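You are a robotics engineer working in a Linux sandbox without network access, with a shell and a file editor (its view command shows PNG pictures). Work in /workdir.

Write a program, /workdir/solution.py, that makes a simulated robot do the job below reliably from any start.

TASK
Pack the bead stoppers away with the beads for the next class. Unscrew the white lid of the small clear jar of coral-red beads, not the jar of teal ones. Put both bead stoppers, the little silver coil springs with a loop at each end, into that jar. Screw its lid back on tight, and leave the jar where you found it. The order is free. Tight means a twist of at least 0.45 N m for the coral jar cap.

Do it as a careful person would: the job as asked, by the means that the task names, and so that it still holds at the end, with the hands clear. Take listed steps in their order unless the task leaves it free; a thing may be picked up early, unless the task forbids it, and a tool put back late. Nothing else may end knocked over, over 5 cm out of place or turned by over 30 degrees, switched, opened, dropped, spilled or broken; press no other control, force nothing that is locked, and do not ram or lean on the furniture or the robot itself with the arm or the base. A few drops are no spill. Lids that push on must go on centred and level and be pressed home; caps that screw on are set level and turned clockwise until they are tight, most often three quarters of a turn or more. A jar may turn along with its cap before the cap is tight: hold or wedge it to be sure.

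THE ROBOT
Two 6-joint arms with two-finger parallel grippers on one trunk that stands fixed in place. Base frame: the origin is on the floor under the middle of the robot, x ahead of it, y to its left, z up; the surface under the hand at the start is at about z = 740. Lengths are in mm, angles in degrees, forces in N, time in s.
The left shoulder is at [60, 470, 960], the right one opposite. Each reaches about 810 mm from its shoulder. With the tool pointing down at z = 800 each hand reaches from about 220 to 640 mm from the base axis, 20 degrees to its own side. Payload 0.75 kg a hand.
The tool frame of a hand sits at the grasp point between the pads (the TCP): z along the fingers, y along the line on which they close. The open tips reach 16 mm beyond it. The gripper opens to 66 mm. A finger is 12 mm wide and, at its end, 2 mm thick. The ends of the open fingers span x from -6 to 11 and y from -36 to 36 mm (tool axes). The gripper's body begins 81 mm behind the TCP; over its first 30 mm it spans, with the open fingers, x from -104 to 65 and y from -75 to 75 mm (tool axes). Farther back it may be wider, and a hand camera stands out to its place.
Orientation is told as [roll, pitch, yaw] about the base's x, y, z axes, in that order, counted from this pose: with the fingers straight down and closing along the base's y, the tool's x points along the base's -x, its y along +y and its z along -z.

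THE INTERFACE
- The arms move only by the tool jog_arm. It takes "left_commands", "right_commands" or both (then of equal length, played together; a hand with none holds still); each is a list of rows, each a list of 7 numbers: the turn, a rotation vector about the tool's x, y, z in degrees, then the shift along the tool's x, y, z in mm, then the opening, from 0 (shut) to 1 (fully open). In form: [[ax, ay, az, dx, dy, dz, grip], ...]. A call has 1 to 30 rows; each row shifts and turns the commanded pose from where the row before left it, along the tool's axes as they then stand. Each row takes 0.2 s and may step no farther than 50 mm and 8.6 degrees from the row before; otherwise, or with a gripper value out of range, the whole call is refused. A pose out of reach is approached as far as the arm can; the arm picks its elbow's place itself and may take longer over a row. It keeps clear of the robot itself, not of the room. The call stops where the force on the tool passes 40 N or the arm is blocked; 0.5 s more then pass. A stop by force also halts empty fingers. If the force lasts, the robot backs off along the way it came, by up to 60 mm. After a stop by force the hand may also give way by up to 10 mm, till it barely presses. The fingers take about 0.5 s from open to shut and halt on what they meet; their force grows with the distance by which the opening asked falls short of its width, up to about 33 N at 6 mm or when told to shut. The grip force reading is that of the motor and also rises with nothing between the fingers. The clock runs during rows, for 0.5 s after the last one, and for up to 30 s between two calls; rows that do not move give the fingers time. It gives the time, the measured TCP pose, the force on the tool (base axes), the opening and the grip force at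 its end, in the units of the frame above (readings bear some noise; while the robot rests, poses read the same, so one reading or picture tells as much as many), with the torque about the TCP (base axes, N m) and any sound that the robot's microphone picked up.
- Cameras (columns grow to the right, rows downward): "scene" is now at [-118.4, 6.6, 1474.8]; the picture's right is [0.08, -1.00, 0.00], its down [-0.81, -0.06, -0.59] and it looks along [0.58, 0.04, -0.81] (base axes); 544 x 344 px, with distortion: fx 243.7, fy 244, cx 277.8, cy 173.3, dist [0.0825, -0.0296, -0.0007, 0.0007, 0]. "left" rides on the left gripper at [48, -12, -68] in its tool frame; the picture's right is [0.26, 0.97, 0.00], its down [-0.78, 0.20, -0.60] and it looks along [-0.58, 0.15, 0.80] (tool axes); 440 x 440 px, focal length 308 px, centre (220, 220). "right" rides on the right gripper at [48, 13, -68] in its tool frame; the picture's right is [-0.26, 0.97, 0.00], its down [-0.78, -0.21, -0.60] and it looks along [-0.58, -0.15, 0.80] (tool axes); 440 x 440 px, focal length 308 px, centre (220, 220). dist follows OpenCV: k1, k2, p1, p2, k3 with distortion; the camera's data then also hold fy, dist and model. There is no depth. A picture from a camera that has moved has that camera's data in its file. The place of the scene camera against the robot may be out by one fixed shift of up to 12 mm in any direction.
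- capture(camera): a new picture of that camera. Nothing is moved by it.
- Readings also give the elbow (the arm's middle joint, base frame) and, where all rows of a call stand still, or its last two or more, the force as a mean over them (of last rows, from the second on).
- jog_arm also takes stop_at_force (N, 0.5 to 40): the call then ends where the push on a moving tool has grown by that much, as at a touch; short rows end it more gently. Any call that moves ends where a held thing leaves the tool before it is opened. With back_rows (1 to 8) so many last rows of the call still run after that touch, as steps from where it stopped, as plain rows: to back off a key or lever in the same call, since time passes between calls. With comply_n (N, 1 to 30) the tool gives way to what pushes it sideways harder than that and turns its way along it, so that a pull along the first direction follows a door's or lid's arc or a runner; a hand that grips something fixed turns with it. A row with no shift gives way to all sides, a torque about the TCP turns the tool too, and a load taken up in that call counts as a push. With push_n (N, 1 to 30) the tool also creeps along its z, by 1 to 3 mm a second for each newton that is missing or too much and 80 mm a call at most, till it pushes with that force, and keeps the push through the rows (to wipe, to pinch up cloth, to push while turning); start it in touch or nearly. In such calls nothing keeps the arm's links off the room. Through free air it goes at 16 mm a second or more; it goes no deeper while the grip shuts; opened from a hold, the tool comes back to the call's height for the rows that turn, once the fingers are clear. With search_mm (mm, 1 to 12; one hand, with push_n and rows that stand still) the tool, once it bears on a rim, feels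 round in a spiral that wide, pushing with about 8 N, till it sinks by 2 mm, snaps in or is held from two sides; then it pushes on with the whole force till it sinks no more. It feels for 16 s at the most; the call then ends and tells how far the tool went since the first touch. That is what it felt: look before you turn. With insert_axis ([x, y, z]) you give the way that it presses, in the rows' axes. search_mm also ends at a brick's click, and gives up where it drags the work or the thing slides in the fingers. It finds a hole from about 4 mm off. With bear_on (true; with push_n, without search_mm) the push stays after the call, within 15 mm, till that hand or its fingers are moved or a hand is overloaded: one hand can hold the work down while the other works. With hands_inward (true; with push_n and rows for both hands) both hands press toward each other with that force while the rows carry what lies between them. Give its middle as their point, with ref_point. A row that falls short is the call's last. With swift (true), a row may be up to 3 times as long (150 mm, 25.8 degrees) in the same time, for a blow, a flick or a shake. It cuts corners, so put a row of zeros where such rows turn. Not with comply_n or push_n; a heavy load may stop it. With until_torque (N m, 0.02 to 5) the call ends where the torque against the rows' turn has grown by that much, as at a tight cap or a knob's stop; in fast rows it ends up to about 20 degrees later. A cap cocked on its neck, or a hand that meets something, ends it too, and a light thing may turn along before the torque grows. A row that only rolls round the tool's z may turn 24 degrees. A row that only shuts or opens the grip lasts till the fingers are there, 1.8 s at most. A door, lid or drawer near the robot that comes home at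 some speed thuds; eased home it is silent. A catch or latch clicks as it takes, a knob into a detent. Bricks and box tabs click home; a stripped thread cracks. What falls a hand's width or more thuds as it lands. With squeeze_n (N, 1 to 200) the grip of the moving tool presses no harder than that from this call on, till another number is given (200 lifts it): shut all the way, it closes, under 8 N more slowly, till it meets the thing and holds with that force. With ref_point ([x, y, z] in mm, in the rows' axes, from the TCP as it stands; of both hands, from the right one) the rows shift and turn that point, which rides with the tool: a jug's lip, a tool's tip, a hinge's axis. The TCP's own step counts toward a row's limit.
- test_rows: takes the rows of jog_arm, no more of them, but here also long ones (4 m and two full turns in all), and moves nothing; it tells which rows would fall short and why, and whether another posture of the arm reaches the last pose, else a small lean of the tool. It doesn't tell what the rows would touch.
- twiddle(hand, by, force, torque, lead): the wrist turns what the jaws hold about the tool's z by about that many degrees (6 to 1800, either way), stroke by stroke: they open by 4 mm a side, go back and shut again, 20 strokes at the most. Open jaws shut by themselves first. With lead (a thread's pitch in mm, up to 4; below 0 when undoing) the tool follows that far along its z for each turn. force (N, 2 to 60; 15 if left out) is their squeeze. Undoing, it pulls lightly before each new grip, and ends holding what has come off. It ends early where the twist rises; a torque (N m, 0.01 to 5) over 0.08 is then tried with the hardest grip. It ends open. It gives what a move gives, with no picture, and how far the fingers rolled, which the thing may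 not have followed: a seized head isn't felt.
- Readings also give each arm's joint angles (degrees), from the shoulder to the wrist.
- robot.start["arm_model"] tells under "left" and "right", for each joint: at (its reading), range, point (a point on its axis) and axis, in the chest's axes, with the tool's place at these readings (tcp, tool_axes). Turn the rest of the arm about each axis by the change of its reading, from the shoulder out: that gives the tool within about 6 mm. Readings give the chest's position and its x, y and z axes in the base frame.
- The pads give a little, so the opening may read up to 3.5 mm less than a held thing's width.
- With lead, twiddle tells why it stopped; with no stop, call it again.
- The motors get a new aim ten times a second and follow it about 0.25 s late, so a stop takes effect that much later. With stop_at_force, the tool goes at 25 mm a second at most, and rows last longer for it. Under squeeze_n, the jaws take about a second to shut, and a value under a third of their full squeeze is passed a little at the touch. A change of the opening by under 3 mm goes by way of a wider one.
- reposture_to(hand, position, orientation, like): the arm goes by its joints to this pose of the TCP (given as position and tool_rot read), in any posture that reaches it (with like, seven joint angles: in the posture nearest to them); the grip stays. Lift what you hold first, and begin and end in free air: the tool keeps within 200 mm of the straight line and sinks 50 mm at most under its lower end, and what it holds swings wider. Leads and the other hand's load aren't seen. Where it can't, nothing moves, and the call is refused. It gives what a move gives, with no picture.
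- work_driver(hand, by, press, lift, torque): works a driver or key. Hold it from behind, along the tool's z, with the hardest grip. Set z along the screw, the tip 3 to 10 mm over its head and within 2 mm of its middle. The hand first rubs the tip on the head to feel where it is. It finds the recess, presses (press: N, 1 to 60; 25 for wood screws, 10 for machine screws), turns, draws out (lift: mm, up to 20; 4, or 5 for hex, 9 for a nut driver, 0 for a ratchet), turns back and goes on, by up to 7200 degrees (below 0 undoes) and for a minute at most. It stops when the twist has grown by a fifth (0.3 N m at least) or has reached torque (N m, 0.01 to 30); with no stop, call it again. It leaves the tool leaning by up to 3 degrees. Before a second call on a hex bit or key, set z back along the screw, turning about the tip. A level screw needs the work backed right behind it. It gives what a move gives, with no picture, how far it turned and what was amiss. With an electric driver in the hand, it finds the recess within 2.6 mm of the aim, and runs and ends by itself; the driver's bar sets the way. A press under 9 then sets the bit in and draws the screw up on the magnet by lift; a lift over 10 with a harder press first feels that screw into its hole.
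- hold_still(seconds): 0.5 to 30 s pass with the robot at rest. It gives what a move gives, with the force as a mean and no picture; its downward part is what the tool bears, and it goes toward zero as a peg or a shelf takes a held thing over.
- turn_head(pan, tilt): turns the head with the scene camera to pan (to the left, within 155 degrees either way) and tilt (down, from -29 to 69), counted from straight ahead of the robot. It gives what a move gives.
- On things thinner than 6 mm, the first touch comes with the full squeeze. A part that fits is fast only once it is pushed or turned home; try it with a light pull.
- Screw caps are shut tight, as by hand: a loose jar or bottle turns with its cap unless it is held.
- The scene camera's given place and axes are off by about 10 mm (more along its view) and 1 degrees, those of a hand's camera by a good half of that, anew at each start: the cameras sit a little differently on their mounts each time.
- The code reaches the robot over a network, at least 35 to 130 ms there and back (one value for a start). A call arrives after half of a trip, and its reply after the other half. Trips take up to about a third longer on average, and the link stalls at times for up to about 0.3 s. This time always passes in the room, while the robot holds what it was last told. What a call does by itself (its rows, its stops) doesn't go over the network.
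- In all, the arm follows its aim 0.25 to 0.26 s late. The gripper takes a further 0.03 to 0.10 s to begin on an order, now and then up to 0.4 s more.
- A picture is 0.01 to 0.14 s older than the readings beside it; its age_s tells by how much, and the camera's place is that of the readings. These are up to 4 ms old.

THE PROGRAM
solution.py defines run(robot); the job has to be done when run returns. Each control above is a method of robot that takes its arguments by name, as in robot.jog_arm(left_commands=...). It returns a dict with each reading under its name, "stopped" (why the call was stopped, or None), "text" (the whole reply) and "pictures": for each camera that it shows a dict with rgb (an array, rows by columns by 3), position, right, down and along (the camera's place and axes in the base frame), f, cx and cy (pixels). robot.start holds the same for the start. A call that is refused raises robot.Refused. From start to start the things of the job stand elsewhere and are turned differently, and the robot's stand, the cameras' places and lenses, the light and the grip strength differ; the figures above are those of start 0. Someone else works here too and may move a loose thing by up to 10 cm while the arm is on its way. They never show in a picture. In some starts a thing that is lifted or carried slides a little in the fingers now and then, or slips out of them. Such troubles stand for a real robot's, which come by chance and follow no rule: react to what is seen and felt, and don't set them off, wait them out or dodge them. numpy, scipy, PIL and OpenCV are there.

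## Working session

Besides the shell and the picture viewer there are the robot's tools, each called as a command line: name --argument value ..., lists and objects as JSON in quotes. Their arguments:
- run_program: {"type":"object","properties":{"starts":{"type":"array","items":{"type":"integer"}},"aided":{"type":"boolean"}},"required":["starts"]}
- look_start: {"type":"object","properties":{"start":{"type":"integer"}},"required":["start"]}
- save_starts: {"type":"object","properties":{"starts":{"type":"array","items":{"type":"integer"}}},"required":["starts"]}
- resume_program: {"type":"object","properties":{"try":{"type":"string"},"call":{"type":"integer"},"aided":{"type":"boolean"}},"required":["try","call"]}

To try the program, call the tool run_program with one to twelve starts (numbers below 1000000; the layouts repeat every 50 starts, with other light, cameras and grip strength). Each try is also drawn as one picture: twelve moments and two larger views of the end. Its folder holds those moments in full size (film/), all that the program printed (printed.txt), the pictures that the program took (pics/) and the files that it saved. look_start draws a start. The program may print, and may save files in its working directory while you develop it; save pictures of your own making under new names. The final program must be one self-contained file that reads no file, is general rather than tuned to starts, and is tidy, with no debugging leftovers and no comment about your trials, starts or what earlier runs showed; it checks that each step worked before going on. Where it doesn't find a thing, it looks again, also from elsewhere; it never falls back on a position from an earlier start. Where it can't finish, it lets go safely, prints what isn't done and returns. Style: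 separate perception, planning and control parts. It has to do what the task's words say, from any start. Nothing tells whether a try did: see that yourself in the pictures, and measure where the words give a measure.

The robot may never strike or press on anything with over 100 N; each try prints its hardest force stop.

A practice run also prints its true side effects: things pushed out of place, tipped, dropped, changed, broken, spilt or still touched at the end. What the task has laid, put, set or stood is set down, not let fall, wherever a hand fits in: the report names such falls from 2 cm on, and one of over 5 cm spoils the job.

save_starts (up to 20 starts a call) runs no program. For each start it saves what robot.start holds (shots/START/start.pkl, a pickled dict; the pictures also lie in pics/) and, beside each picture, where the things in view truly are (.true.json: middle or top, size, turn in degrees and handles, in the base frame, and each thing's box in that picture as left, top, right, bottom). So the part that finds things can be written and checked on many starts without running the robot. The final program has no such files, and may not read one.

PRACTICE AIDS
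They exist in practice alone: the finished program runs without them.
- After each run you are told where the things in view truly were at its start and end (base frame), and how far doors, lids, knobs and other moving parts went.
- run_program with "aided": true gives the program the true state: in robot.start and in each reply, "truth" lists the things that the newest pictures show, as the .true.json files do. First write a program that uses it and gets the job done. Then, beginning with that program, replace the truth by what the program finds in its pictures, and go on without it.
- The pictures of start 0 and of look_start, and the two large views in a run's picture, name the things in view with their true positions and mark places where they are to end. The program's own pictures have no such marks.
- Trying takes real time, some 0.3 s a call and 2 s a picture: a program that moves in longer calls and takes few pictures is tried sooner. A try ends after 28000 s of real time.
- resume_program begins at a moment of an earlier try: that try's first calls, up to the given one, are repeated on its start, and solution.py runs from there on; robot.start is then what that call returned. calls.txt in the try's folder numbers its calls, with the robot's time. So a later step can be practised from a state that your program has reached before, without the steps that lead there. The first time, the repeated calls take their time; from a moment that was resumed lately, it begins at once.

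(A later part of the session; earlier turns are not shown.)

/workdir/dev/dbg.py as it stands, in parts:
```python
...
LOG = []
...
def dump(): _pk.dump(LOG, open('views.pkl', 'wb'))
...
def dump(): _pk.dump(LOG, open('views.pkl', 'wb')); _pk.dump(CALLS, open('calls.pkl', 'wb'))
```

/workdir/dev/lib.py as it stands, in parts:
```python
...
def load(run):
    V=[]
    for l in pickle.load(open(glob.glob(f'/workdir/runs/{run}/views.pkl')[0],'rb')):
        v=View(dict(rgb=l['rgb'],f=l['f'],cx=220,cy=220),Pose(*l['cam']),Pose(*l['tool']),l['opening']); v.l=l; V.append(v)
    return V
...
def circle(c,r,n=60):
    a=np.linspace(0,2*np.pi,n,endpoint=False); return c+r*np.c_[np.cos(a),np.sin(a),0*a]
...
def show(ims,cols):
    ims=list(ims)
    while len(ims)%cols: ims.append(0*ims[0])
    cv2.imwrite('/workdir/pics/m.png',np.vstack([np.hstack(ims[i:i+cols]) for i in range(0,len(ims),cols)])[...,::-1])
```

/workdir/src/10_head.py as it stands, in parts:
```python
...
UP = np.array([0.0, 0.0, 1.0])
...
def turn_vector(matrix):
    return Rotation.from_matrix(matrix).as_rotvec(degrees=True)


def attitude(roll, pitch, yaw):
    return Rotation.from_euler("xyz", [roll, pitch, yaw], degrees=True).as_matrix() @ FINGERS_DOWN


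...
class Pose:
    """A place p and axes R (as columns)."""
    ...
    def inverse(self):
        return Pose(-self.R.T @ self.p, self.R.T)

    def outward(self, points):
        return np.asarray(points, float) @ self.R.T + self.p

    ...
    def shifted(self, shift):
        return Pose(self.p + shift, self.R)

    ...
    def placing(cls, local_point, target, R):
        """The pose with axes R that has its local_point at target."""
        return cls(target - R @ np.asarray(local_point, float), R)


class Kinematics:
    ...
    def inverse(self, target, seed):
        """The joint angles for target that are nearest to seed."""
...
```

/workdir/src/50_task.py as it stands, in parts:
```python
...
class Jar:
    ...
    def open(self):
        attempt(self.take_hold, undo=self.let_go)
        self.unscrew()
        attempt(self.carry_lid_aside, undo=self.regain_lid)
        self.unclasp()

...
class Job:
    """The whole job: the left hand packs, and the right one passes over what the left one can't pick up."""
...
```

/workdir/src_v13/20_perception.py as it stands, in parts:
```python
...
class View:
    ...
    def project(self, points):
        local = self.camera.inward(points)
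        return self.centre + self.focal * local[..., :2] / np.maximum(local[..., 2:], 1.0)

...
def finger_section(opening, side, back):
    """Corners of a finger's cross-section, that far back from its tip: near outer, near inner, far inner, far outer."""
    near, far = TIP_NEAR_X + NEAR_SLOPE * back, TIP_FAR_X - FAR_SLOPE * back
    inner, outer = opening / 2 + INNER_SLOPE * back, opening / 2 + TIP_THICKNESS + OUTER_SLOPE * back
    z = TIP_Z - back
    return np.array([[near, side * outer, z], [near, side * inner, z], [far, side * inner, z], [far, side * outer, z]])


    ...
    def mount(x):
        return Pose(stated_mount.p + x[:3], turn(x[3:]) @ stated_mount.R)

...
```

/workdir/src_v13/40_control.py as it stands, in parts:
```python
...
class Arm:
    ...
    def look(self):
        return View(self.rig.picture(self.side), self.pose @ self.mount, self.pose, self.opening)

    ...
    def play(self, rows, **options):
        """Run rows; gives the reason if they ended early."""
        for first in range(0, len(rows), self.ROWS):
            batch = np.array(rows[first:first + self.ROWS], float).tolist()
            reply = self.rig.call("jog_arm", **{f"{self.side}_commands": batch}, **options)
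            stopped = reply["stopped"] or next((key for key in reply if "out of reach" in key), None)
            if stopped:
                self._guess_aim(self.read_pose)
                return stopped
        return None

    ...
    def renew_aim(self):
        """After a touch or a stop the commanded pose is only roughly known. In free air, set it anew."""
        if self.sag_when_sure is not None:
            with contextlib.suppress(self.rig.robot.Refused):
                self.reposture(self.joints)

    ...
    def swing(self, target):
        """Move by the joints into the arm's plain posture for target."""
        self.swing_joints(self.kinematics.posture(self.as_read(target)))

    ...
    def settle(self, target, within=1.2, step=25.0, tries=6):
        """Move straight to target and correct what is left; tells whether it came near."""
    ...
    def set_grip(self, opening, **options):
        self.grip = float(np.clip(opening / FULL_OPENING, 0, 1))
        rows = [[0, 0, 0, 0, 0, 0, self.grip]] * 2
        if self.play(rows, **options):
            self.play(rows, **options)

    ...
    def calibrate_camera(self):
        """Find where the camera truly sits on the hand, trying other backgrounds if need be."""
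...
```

View /workdir/runs/062_start43/film.png

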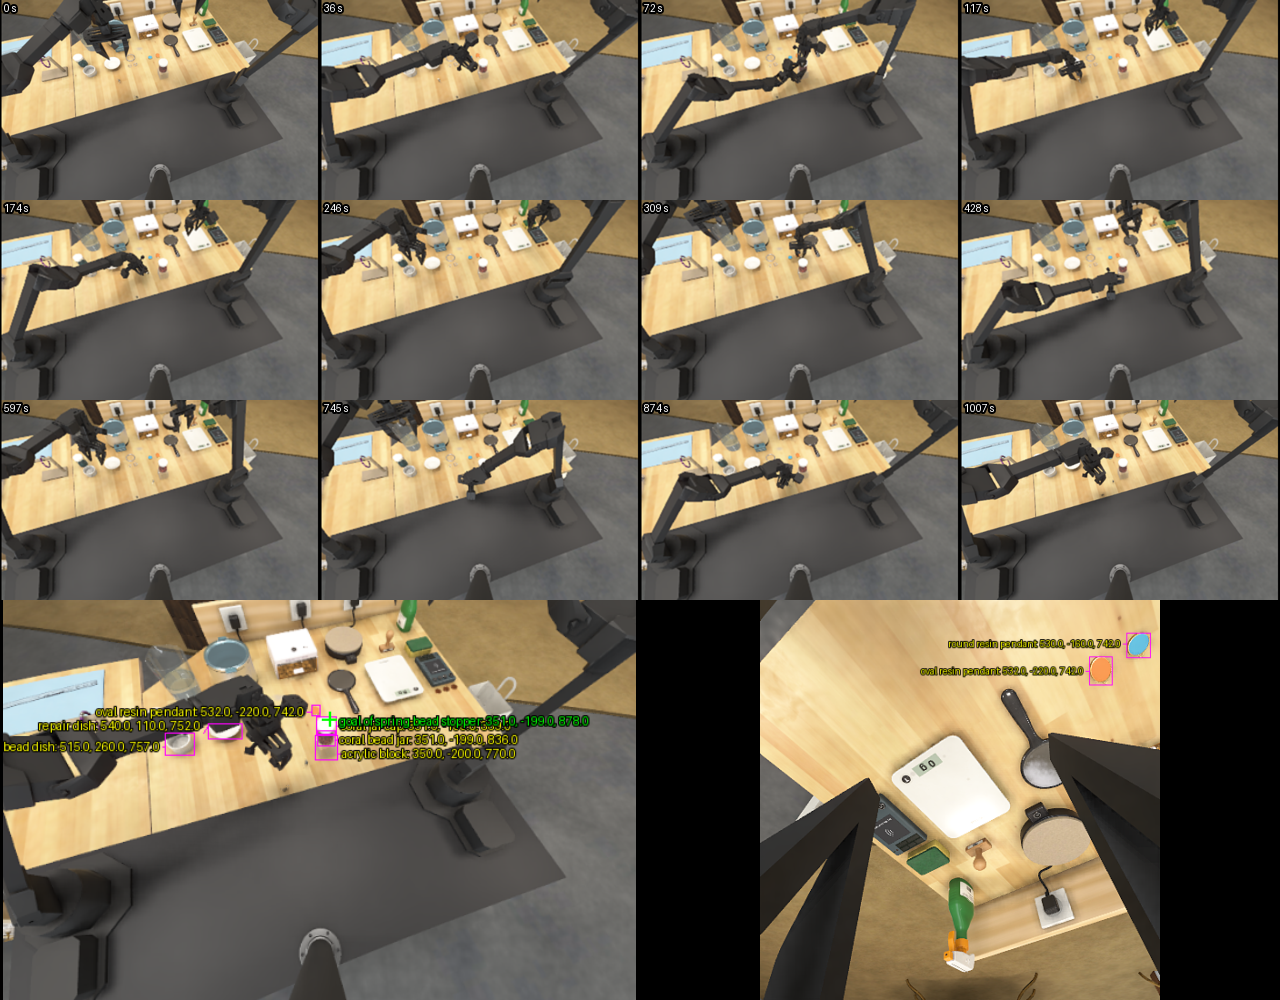

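```bash
cd /workdir && ls runs/062_start43/ runs/062_start43/film; grep -v "settle<" runs/062_start9/trace.txt | cut -c1-260 | tail -62; grep -n "OUTCOME\|DROP\|!!" runs/062_start43/trace.txt | cut -c1-200 | sed -n 1,14p
```

```text
runs/062_start43/:
calls.pkl
calls.txt
film
film.png
pics
printed.txt
solution.py
trace.txt
views.pkl

runs/062_start43/film:
00_0s.png
01_36s.png
02_72s.png
03_117s.png
04_174s.png
05_246s.png
06_309s.png
07_428s.png
08_597s.png
09_745s.png
10_874s.png
11_1007s.png
   track st[395.8 -54.4 755.5] h300 r15 s0.191 [ 5.6  9.2 63.2] v38
   track st[393.1 -55.8 754. ] h302 r15 s0.168 [-4.1  2.3 37.8] v39
   track st[392.8 -55.8 754.2] h302 r15 s0.166 [ 0.6  0.1 22.9] v40
   ## left opening 15.1 -> 14.3 at 322.9 pos [392.6, -48.6, 759.7]
323 pinch st[392.8 -55.8 754.2] h302 r15 s0.166 op 14.3/65.8 v40  
326 pick mid[ 2.3  0.  11.6] op 14.1/65.8 v40  ead jar[401, -149, 836]y-90t0 jar cap[401, -149, 869]y-90t0 stopper[389, -52, 786]y-63t10
326 try_for mid[ 2.3  0.  11.6] op 14.1/65.8 v40  
326 fetch mid[ 2.3  0.  11.6] op 14.1/65.8 v40  
## OUTCOME drop 3 ([-11, 91, -91], -65, 0) left views 37+4 jar moved 0
    reposture left 326.4 -> 327.2 moved [-0.  -0.   0.2  0.  -0.1 -0. ]
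   low way NONE [388.6 -42.2 800.5]
   ## left opening 14.1 -> 29.4 at 337.5 pos [356.5, -85.6, 936.4]
## DROP 4 [362.8 -76.1 929.9]
342 note st[390.2 -77.1 744.6] h146 r15 s0.161 op 65.9/65.8 v41  
   track st[376.1 -74.1 754. ] h144 r15 s0.194 [17.  -3.5 53.8] v42
   track st[374.7 -74.4 753.1] h144 r15 s0.179 [14.8 -0.3 33.8] v43
   track st[373.  -74.4 752.4] h144 r15 s0.167 [12.2 -0.2 21.7] v44
   !! left 370.9 stopped in row 2 (left hand): the held thing left the tool; the commanded pose is now the  F[-1.1, 0.8, 0.0] T[0.02, -0.06, -0.04] q[ 62.8  51.   77.5 -31.1  15.2  58. ]
   ## left opening 8.6 -> 0.2 at 370.9 pos [371.0, -76.1, 761.1]
372 pinch st[373.  -74.4 752.4] h144 r15 s0.167 op 0.2/65.8 v44  
379 pick  op 66.0/65.8 v44  ead jar[401, -149, 836]y-90t0 jar cap[401, -149, 869]y-90t0 stopper[373, -102, 745]y138t0
379 try_for  op 66.0/65.8 v44  
    reposture left 378.7 -> 379.6 moved [-0.   0.  -0.  -0.4 -0.6  0.5]
382 note st[391.2 -91.1 744.6] h142 r15 s0.186 op 66.0/65.8 v45  
   track st[384.1 -91.9 754.9] h142 r15 s0.202 [-3.5  6.7 60.9] v46
   track st[382.1 -93.4 753.2] h142 r15 s0.207 [-5.7  0.7 36.3] v47
   track st[381.5 -93.8 753.1] h142 r15 s0.198 [-5.7 -1.7 23.9] v48
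413 pinch st[381.5 -93.8 753.1] h142 r15 s0.198 op 8.8/65.8 v48  
427 draw_nearer [338.6 -16.6 744.6] op 65.8/65.8 v48  
427 try_for  op 65.8/65.8 v48  
    reposture left 427.1 -> 428.0 moved [ 0.  -0.   0.  -0.2 -0.   0.2]
436 note st[345.8 -16.  744.6] h300 r195 s0.126 op 65.8/65.8 v49  
   track st[336.8 -19.7 754.3] h122 r15 s0.188 [  6.2 -10.3  61.8] v50
   track st[334.1 -19.6 753.9] h124 r15 s0.166 [ 6.3 -1.6 35.7] v51
   track st[333.6 -19.9 752.9] h124 r15 s0.165 [ 5.3 -0.4 27.6] v52
   ## left opening 15.0 -> 14.2 at 464.5 pos [337.7, -21.0, 759.8]
464 pinch st[333.6 -19.9 752.9] h124 r15 s0.165 op 14.2/65.8 v52  
468 pick mid[ 5.3  0.  10.9] op 14.2/65.8 v52  ead jar[401, -149, 836]y-89t0 jar cap[401, -149, 869]y-89t0 stopper[337, -27, 789]y119t0
468 try_for mid[ 5.3  0.  10.9] op 14.2/65.8 v52  
468 fetch mid[ 5.3  0.  10.9] op 14.2/65.8 v52  
## OUTCOME drop 4 ([-27, 58, -91], 138, 0) left views 41+12 jar moved 0
    reposture left 468.2 -> 469.0 moved [ 0.   0.  -0.1 -0.  -0.2 -0. ]
   low way 6 rows clearance 50 [337.2 -21.6 803.7]
   ## left opening 14.2 -> 29.3 at 471.5 pos [355.9, -84.2, 930.0]
## DROP 5 [350.  -63.8 890.3]
476 note st[356.9 -37.  744.6] h124 r15 s0.159 op 66.1/65.8 v53  
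   track st[347.8 -36.9 756.1] h126 r15 s0.174 [ 9.7 -7.8 59.6] v54
   track st[347.4 -39.3 752.2] h126 r15 s0.183 [ 7.6 -0.6 41.5] v55
   track st[347.6 -41.1 749.1] h128 r15 s0.170 [ 7.2 -0.8 27.5] v56
   ## left opening 14.7 -> 13.9 at 504.5 pos [348.3, -42.7, 760.2]
504 pinch st[347.6 -41.1 749.1] h128 r15 s0.170 op 13.9/65.8 v56  
508 pick mid[ 5.7  0.  10.3] op 13.9/65.8 v56  ead jar[401, -149, 836]y-89t0 jar cap[401, -149, 869]y-89t0 stopper[345, -46, 789]y121t1
508 try_for mid[ 5.7  0.  10.3] op 13.9/65.8 v56  
508 fetch mid[ 5.7  0.  10.3] op 13.9/65.8 v56  
## OUTCOME drop 5 ([-58, 100, -91], 120, 0) left views 53+4 jar moved 0
   ## left opening 13.9 -> 8.3 at 510.4 pos [347.3, -40.7, 916.5]
    reposture left 510.4 -> 511.3 moved [ 0.  -0.   0.   0.   0.1  0. ]
   !! left 513.1 stopped in row 7 (left hand): the held thing left the tool; the commanded pose is now the  F[3.3, -7.1, 1.5] T[0.19, 0.21, -0.06] q[60.8 36.9 60.7  5.5 84.9 -0.8]
   ## left opening 8.3 -> 0.0 at 513.1 pos [295.6, 10.2, 926.1]
    reposture left 513.1 -> 514.0 moved [ 0.   0.  -0.   0.   0.   0.1]
531 lay_down [308.2  27.8 744.6] op 65.7/65.8 v57  
531 wind_down  op 65.7/65.8 v57  
47:## DROP 0 [352.4 -56.6 843.9]
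66:## OUTCOME drop 0 ([29, 178, -91], -77, 0) left views 19+6 jar moved 0
70:## DROP 1 [ 323.7 -122.   924.7]
120:## OUTCOME drop 1 ([146, -35, -92], -15, 133) right views 25+25 jar moved 0
124:## DROP 2 [ 286.5 -100.1  877.1]
126:   !! left 420.1 left hand out of reach, approached as far as the arm can F[-0.2, 3.4, 4.5] T[0.39, 0.09, 0.26] q[  76.5   55.8   53.9  -34.    57.7 -102.9]
127:   !! left 421.0 left hand out of reach, approached as far as the arm can F[-0.1, 3.6, 5.4] T[0.35, 0.12, 0.27] q[  76.5   55.9   53.9  -34.1   57.7 -102.8]
130:   !! left 425.0 left hand out of reach, approached as far as the arm can F[-4.5, 16.9, 3.8] T[-0.2, -0.1, -0.15] q[  76.6   56.2   53.8  -34.4   57.8 -102.4]
131:   !! left 425.9 left hand out of reach, approached as far as the arm can F[-3.6, 15.9, 3.7] T[-0.18, -0.1, -0.13] q[  76.6   56.2   53.8  -34.4   57.7 -102.4]
134:   !! left 428.3 left hand out of reach, approached as far as the arm can F[-2.8, 13.4, 3.9] T[-0.18, -0.06, -0.12] q[  76.6   56.3   53.7  -34.4   57.7 -102.4]
135:   !! left 429.2 left hand out of reach, approached as far as the arm can F[-2.6, 13.3, 3.3] T[-0.17, -0.09, -0.08] q[  76.6   56.2   53.7  -34.3   57.8 -102.4]
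138:   !! left 431.2 left hand out of reach, approached as far as the arm can F[-6.7, 22.6, 5.4] T[0.35, 0.17, 0.29] q[  76.5   56.7   52.9  -34.6   57.3 -102.6]
139:   !! left 432.3 left hand out of reach, approached as far as the arm can F[-5.3, 17.0, 4.9] T[0.41, 0.06, 0.23] q[  76.1   57.4   51.1  -34.4   56.9 -103.5]
141:   !! left 433.5 left hand out of reach, approached as far as the arm can F[-5.6, 18.6, 4.4] T[0.41, 0.0, 0.27] q[  75.9   58.3   49.5  -34.6   56.8 -103.4]
```

```bash
cd /workdir && python3 -c "
import cv2,numpy as np
a=cv2.imread('runs/062_start43/film/07_428s.png'); b=cv2.imread('runs/062_start43/film/09_745s.png'); print(a.shape)
h,w=a.shape[:2]
cv2.imwrite('pics/m.png',np.hstack([cv2.resize(x[int(h*.1):int(h*.75),int(w*.25):int(w*.75)],None,fx=700/(w*.5),fy=700/(w*.5),interpolation=cv2.INTER_CUBIC) for x in (a,b)]))
import pickle
C=pickle.load(open('runs/062_start43/calls.pkl','rb'))
for c in C:
    r=c['reply']
    if 415<r['time']<427: print(c['control'],r['time'],r['left_position'],r['left_tool_rot'],r['right_position'],r['right_elbow'],[ (k,v) for k,v in r.items() if 'reach' in k])
"
```

```text
(400, 640, 3)
jog_arm 418.3 [296.2, -109.9, 918.6] [2.2, 33.1, 166.3] [498.6, -308.6, 926.5] [279.7, -389.4, 1156.5] []
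jog_arm 420.1 [295.8, -108.0, 810.1] [0.8, 32.9, 165.6] [498.6, -308.7, 926.4] [279.7, -389.4, 1156.5] [('left hand out of reach, approached as far as the arm can', "row 6 (row 6: the arm would meet the robot's body; short by 8.0 mm and 0.0 degrees)")]
jog_arm 421.0 [295.7, -108.0, 809.6] [0.7, 33.0, 165.5] [498.6, -308.8, 926.4] [279.7, -389.4, 1156.5] [('left hand out of reach, approached as far as the arm can', "row 1 (row 1: the arm would meet the robot's body; short by 3.0 mm and 1.0 degrees)")]
jog_arm 424.1 [295.5, -108.0, 807.6] [0.6, 33.1, 165.6] [498.5, -308.9, 926.4] [281.1, -390.5, 1157.0] []
jog_arm 425.0 [295.4, -108.1, 807.5] [0.6, 33.1, 165.6] [498.5, -308.9, 926.4] [281.1, -390.5, 1157.0] [('left hand out of reach, approached as far as the arm can', "row 1 (row 1: the arm would meet the robot's body; short by 9.0 mm and 1.0 degrees)")]
jog_arm 425.9 [295.4, -108.1, 807.4] [0.6, 33.1, 165.6] [498.5, -309.0, 926.4] [281.1, -390.5, 1157.0] [('left hand out of reach, approached as far as the arm can', "row 1 (row 1: the arm would meet the robot's body; short by 9.0 mm and 1.0 degrees)")]
```

View /workdir/pics/m.png

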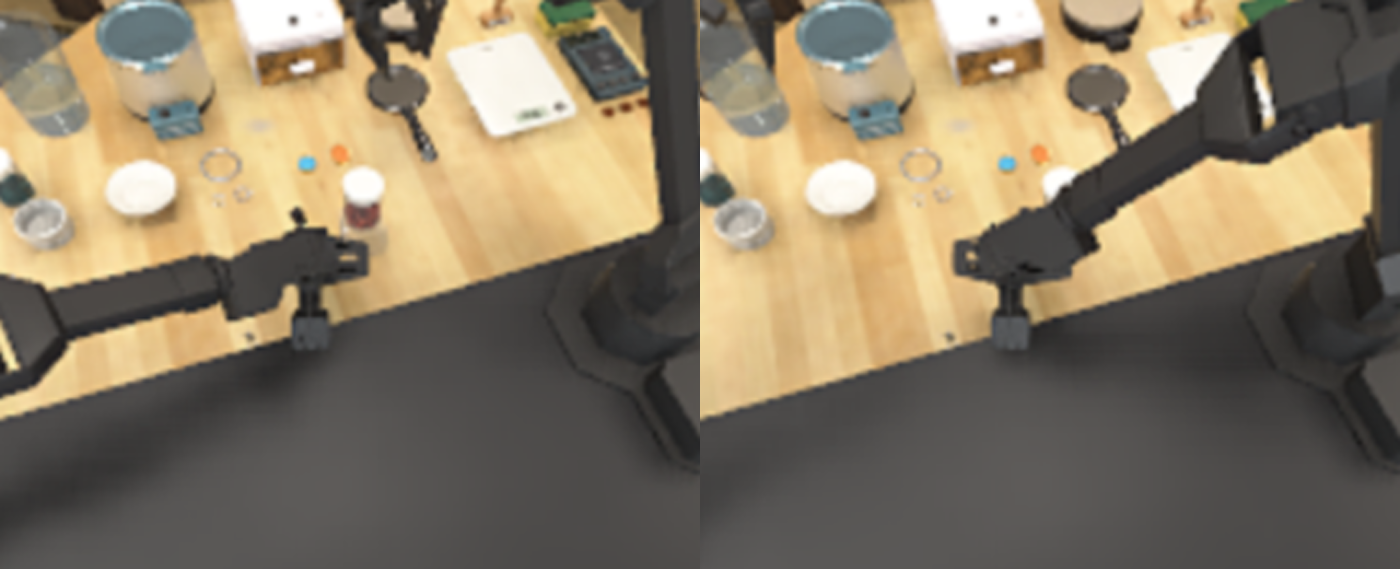

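```bash
cd /workdir && cat > dev/probe_hand.py <<'EOF'

def _do(job):
    left, right = job.left, job.right; rig = job.jar.rig
    for arm in (left, right):
        arm.renew_aim(); arm.calibrate_camera()
    # where the base plate stops an upright hand
    def lowest(arm, x, y, R):
        here = arm.aim; over = Pose([x, y, 1000], R)
        def row(a, b): s = a.inverse() @ b; return [*turn_vector(s.R), *s.p, 1.0]
        rows = [row(here, over)]; p = over
        for k in range(28):
            q = p.shifted(-UP * 10); rows.append(row(p, q)); p = q
        r = rig.robot.test_rows(**{arm.side + '_commands': np.array(rows).tolist()})
        print(x, y, r['text'][:150].replace('\n', ' | '))
    for x in (100, 160, 190, 220, 250, 280, 310):
        lowest(left, x, 60, attitude(0, 0, -90))
    out = []
    P = np.array([400., -110, 1020])
    def shot(R, aim_local, cam_dir):
        right.swing(Pose(P, R)); right.settle(Pose(P, R), 2)
        tgt = right.pose.outward(aim_local)
        A = attitude(0, -90 + 37, -90 + cam_dir)
        pose = Pose.placing(left.mount.p + 300 * (left.mount.R @ [0, -0.1, 1.0]), tgt, A)
        left.swing(pose); v = left.look(); out.append((len(LOG) - 1, right.pose.p, right.pose.R, right.opening))
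    for yaw in (0, 90, 180):
        shot(attitude(0, 0, yaw), [0, 0, -80], 15)
    right.set_grip(25)
    shot(attitude(0, 0, 90), [0, 0, -80], 15)
    shot(attitude(0, -70, 75), [0, 0, -80], 15)
    right.set_grip(66)
    shot(attitude(0, -70, 75), [0, 0, -80], 15)
    _pk.dump(out, open('hand.pkl', 'wb'))
Job.do = _do
Job.wind_down = lambda job: None
EOF
./build.sh src/50_task.py dev/dbg.py dev/trace.py dev/probe_hand.py
```

```text
1991 solution.py
```

run_program --starts '[43]' --aided true

```text
start 43: the program ran to its end; ended at 50 s after 34 calls; force stops 0; side effects: none; picture: runs/063_start43/film.png
truly, at the start (base frame, mm): coral bead jar middle [350.0, -200.0, 836.0], turned -90.0 degrees; spring bead stopper middle [239.0, 15.0, 745.0], turned 23.0 degrees; spring bead stopper middle [396.0, 98.0, 745.0], turned 12.0 degrees; coral jar cap middle [350.0, -200.0, 869.0], turned -90.0 degrees; acrylic block middle [350.0, -200.0, 770.0], turned -90.0 degrees; silver band ring middle [500.0, 0.0, 742.0], turned -90.0 degrees; silver signet ring middle [500.0, -40.0, 744.0], turned -90.0 degrees; repair dish middle [540.0, 110.0, 752.0], turned -90.0 degrees; silver bangle middle [570.0, -20.0, 743.0], turned -90.0 degrees; round resin pendant middle [530.0, -160.0, 742.0], turned -90.0 degrees; bead dish middle [515.0, 260.0, 757.0], turned -90.0 degrees
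truly, at the end (base frame, mm): coral bead jar middle [350.0, -200.0, 836.0], turned -90.0 degrees; coral jar cap middle [350.0, -200.0, 869.0], turned -90.0 degrees; acrylic block middle [350.0, -200.0, 770.0], turned -90.0 degrees; round resin pendant middle [530.0, -160.0, 742.0], turned -90.0 degrees; oval resin pendant middle [530.0, -220.0, 742.0], turned -90.0 degrees; silver bangle middle [570.0, -20.0, 743.0], turned -90.0 degrees; repair dish middle [540.0, 110.0, 752.0], turned -90.0 degrees; cleaner lid middle [759.0, 30.0, 857.0], turned to -0.0 degrees (shut 0.0, open 100.0); hand mirror middle [585.0, -365.0, 746.0], turned 0.0 degrees; ultrasonic cleaner middle [749.0, 30.0, 796.0], turned -90.0 degrees
truly, parts that move: cleaner start key slides from 0 (shut) to 2 (open) mm: -0 at the start, -0 to -0 on the way, -0 at the end; cleaner lid turns from 0 (shut) to 100 (open) degrees: -0 at the start, -0 to -0 on the way, -0 at the end; lamp timer key slides from 0 (shut) to 2 (open) mm: -0 at the start, -0 to -0 on the way, -0 at the end; lamp tray slides from 0 (shut) to 100 (open) mm: 0 at the start, 0 to 0 on the way, 0 at the end; turntable key slides from 0 (shut) to 2 (open) mm: -0 at the start, -0 to -0 on the way, -0 at the end
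100 60 left hand would fall short: row 17, 18, 19, 20, 21, 22, 23, 24, 25, 26, 27, 28, 29 (row 17: the arm would meet the robot's body; short by 13.0 mm and 
160 60 left hand would fall short: row 17, 18, 19, 20, 21, 22, 23, 24, 25, 26, 27, 28, 29 (row 17: the arm would meet the robot's body; short by 13.0 mm and 
190 60 left hand would fall short: row 17, 18, 19, 20, 21, 22, 23, 24, 25, 26, 27, 28, 29 (row 17: the arm would meet the robot's body; short by 13.0 mm and 
220 60 left hand would fall short: row 19, 20, 21, 22, 23, 24, 25, 26, 27, 28, 29 (row 19: the arm would meet the robot's body; short by 13.0 mm and 0.0 degr
250 60 left hand would fall short: row 25, 26, 27, 28, 29 (row 25: the arm would meet the robot's body; short by 4.0 mm and 0.0 degrees; no clear posture rea
280 60 every row is in reach
310 60 every row is in reach
Not done: the lid is untouched; 2 of 2 stoppers were not seen to go into the jar.
```

```bash
cd /workdir && ./build.sh src/50_task.py >/dev/null; cd dev && cat > t_hand.py <<'EOF'
from lib import *
V=load('063_start43'); H=pickle.load(open('/workdir/runs/063_start43/hand.pkl','rb'))
def edges(im,v,T,spans,col,sc=1.5):
    c=np.array(list(itertools.product(*spans))); u=(v.project(T.outward(c))+.5)*sc
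    for a in range(8):
        for b in (1,2,4):
            if not a&b: cv2.line(im,tuple(u[a].astype(int)),tuple(u[a|b].astype(int)),col,1,cv2.LINE_AA)
ims=[]
for i,p,R,op in H:
    v=V[i]; T=Pose(p,R); im=cv2.resize((255*(v.rgb/255)**0.55).astype(np.uint8),None,fx=1.2,fy=1.2,interpolation=cv2.INTER_CUBIC)
    if len(sys.argv)>1:
        for spans,col in zip(eval(sys.argv[1]),[(255,0,0),(0,200,0),(0,0,255),(255,0,255),(0,200,200)]): edges(im,v,T,spans,col,1.2)
    for u in v.project(T.outward(np.vstack([finger_section(op,s,b) for s in (-1,1) for b in (0,30,60)]))): cv2.circle(im,tuple(((u+.5)*1.2).astype(int)),2,(255,255,0),-1)
    ims.append(im)
show(ims,3)
EOF
python3 t_hand.py
```

```text
(no output)
```

View /workdir/pics/m.png

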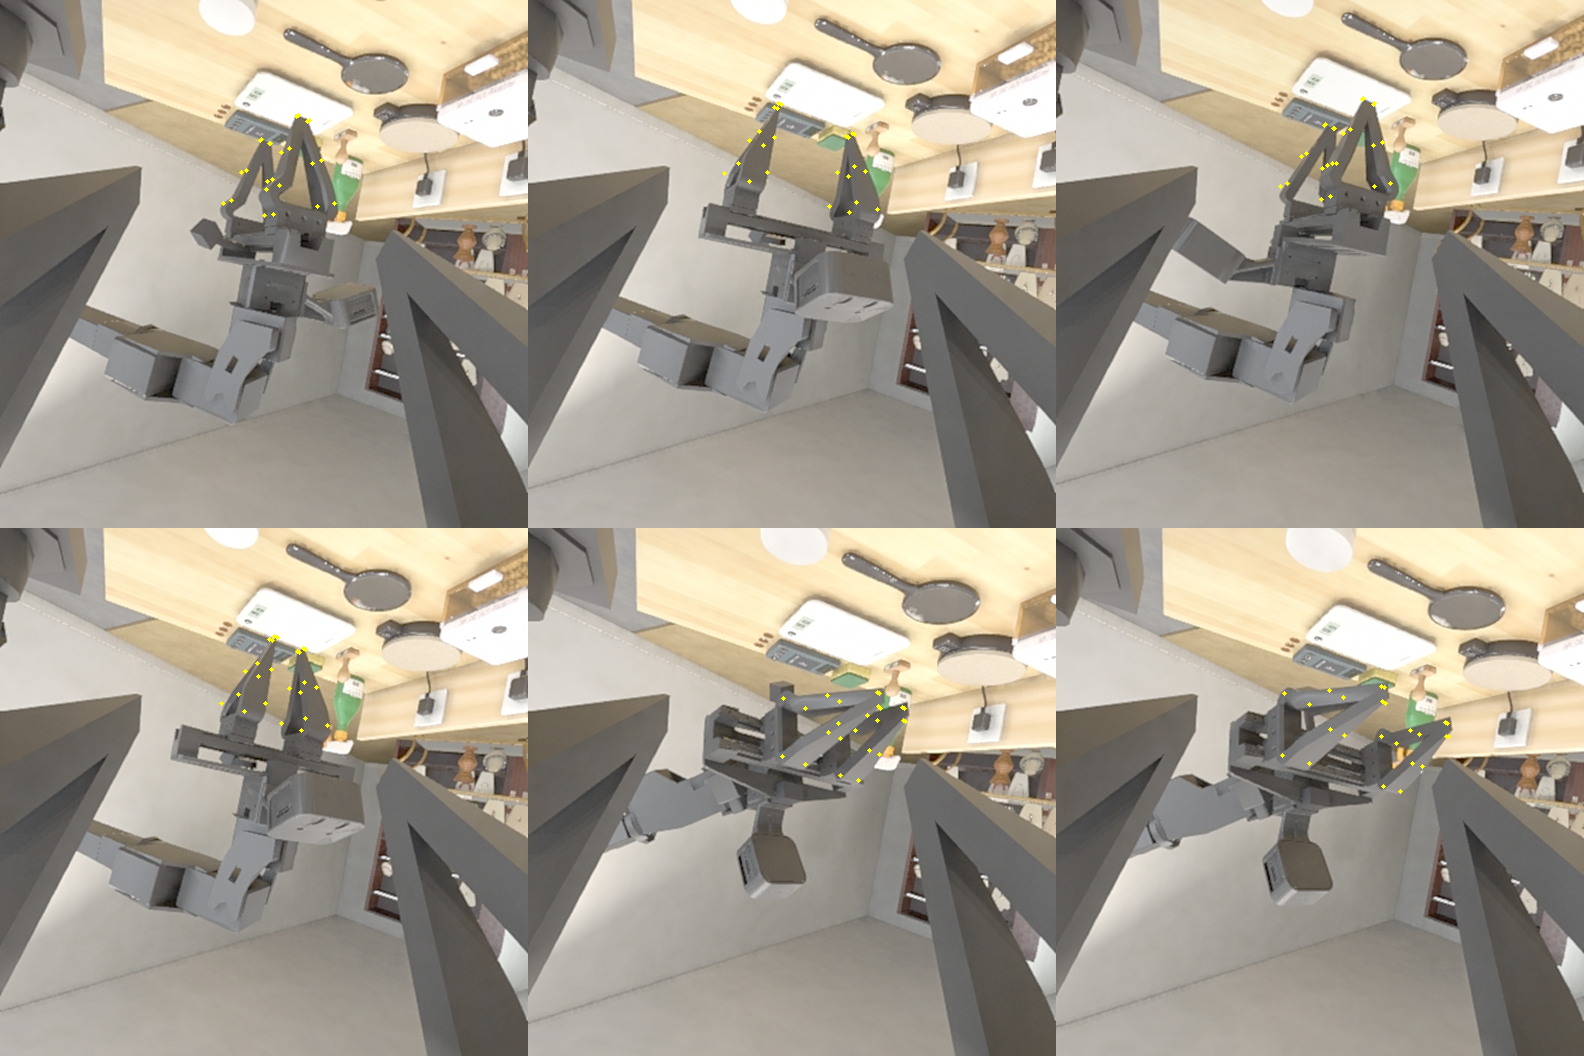

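```bash
cd /workdir/dev && python3 t_hand.py "[((-30,25),(-75,75),(-102,-72)),((-104,-25),(-23,23),(-135,-85)),((-30,35),(-25,25),(-200,-100)),((20,65),(-28,28),(-95,-55))]"
```

```text
(no output)
```

View /workdir/pics/m.png

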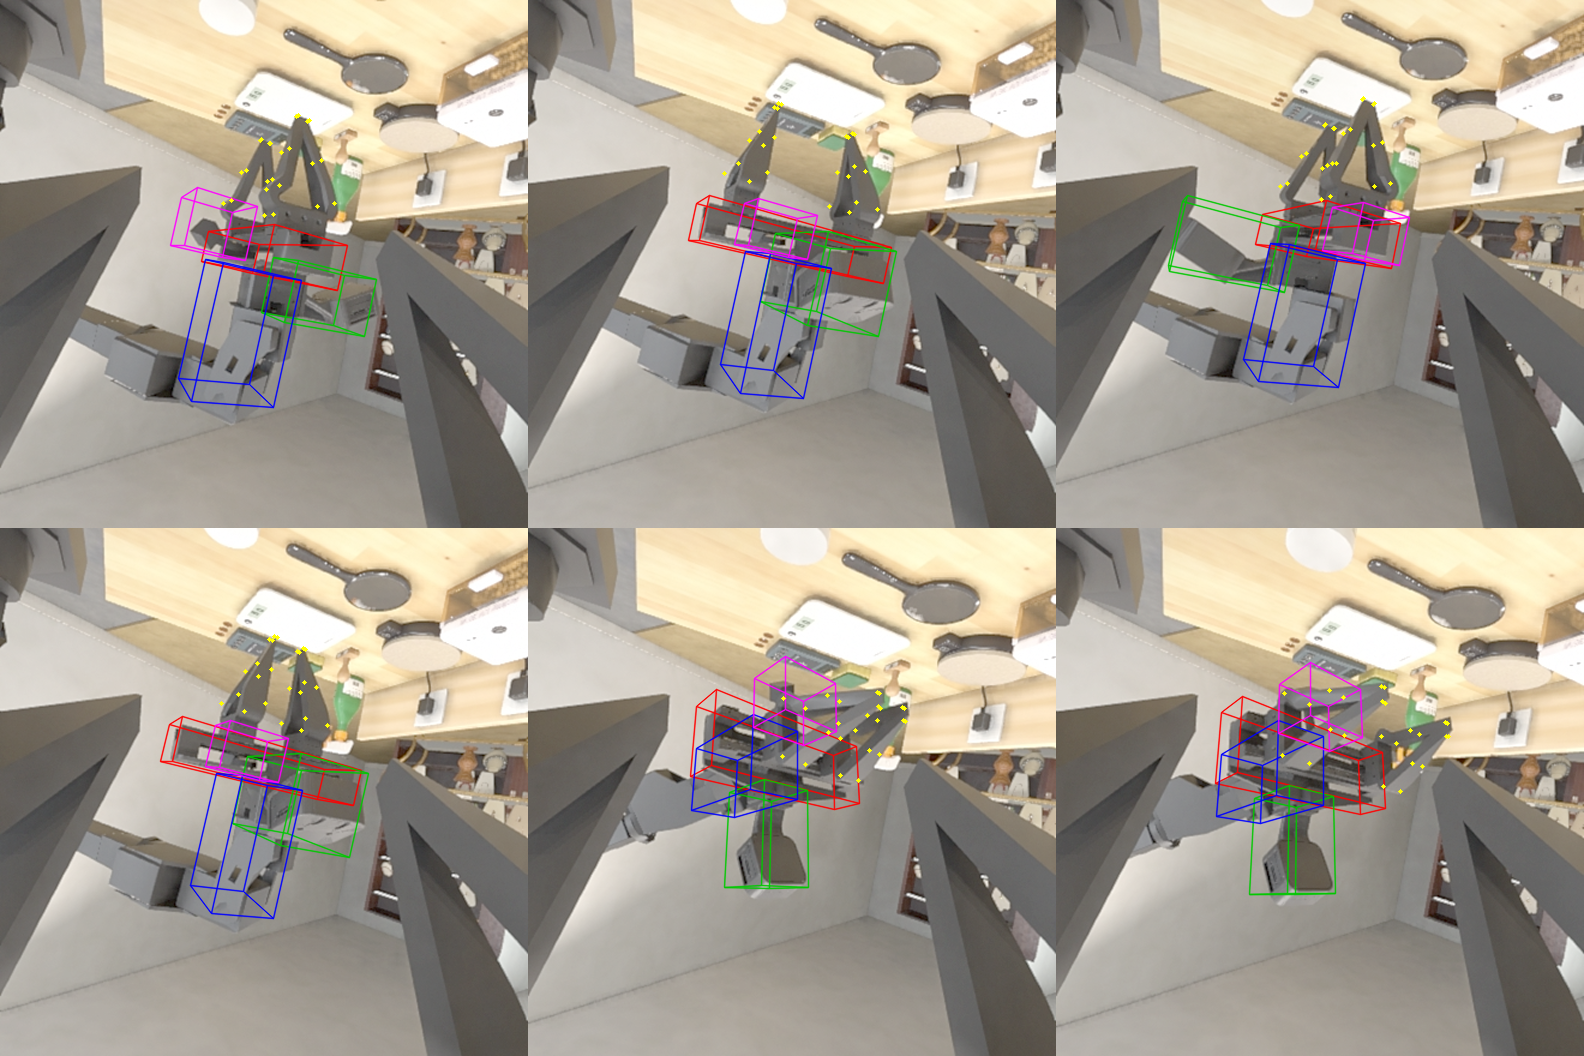

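```bash
cd /workdir && cat dev/t_cover2.py; cat dev/t_plan.py | head -30; ls shots | head -3; ls shots | wc -l
```

```text
from lib import *
from multiprocessing import Pool
S=pickle.load(open('/workdir/shots/0/start.pkl','rb')); K={s:Kinematics(S,s) for s in ('left','right')}
def cat(a):
    jar,p,h=a; s=Stopper(p,h,1)
    if np.abs(p-jar)[:2].max()<38: return '   ####   '
    for side,c in (('left','Ll'),('right','Rr')):
        ax=plan_pick(K[side],s,jar); k=c[0]
        if ax is None:
            d=plan_draw(K[side],p,jar); k=c[1]; ax=None if d is None else d[0]
        if ax is not None:
            q=K[side].posture(pick_pose(s,ax)); return f"{k}{q[3]:4.0f}{q[4]:4.0f}"+('*' if abs(q[4])<20 else ' ')
    return '    ..    '
if __name__=='__main__':
    jar=np.array([float(sys.argv[1]),float(sys.argv[2]),LID_Z]); rng=np.random.default_rng(0)
    xs=np.arange(100,-151,-25); ys=np.arange(125,-126,-25)
    with Pool(2) as P: R=P.map(cat,[(jar,np.array([jar[0]+x,jar[1]+y,744.7]),rng.uniform(0,180)) for x in xs for y in ys],4)
    print(jar,'y from',ys[0],'to',ys[-1])
    for x,row in zip(xs,np.array(R).reshape(len(xs),-1)): print(f'{x:5d}','|'.join(row))
from t_cap import *
exec(open('../src/30_planning.py').read())
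for s in (0,1,2,3,4,5,6,7,8,9):
    st=pickle.load(open(f'../shots/{s}/start.pkl','rb'))
    J=np.array([t for t in json.load(open(f'../shots/{s}/pics/000_scene.true.json'))['things'] if t['name']=='coral jar cap'][0]['centre'])
    k=Kinematics(st,'left'); mouth=J+UP*2.5
    S=Stopper([400,100,744.7],30,1); P=plan_pick(k,S,0); load=P.inward(stopper_points(S))
    t=time.time(); r=plan_release(k,mouth,load); t=time.time()-t
    sm=Pose(st['left_position'],attitude(*st['left_tool_rot'])).inverse()@stated_camera(st['pictures']['left'])
    V=plan_view(k,sm,J-UP*30,200)
    if r is None: print(s,J,None); continue
    p,o=r
    print(s,J,round(np.linalg.norm((J-k.shoulder)[:2])),'pitch',round(90-angle_between(p.R[:,2],-UP)),'low',round(p.outward(load)[:,2].min()-872,1),'coil',p.outward(COIL_IN_HAND)-mouth,k.posture(p),round(t,2),'view',V.p-J,round(90-angle_between(V.R[:,2],-UP)))
0
1
10
40
```

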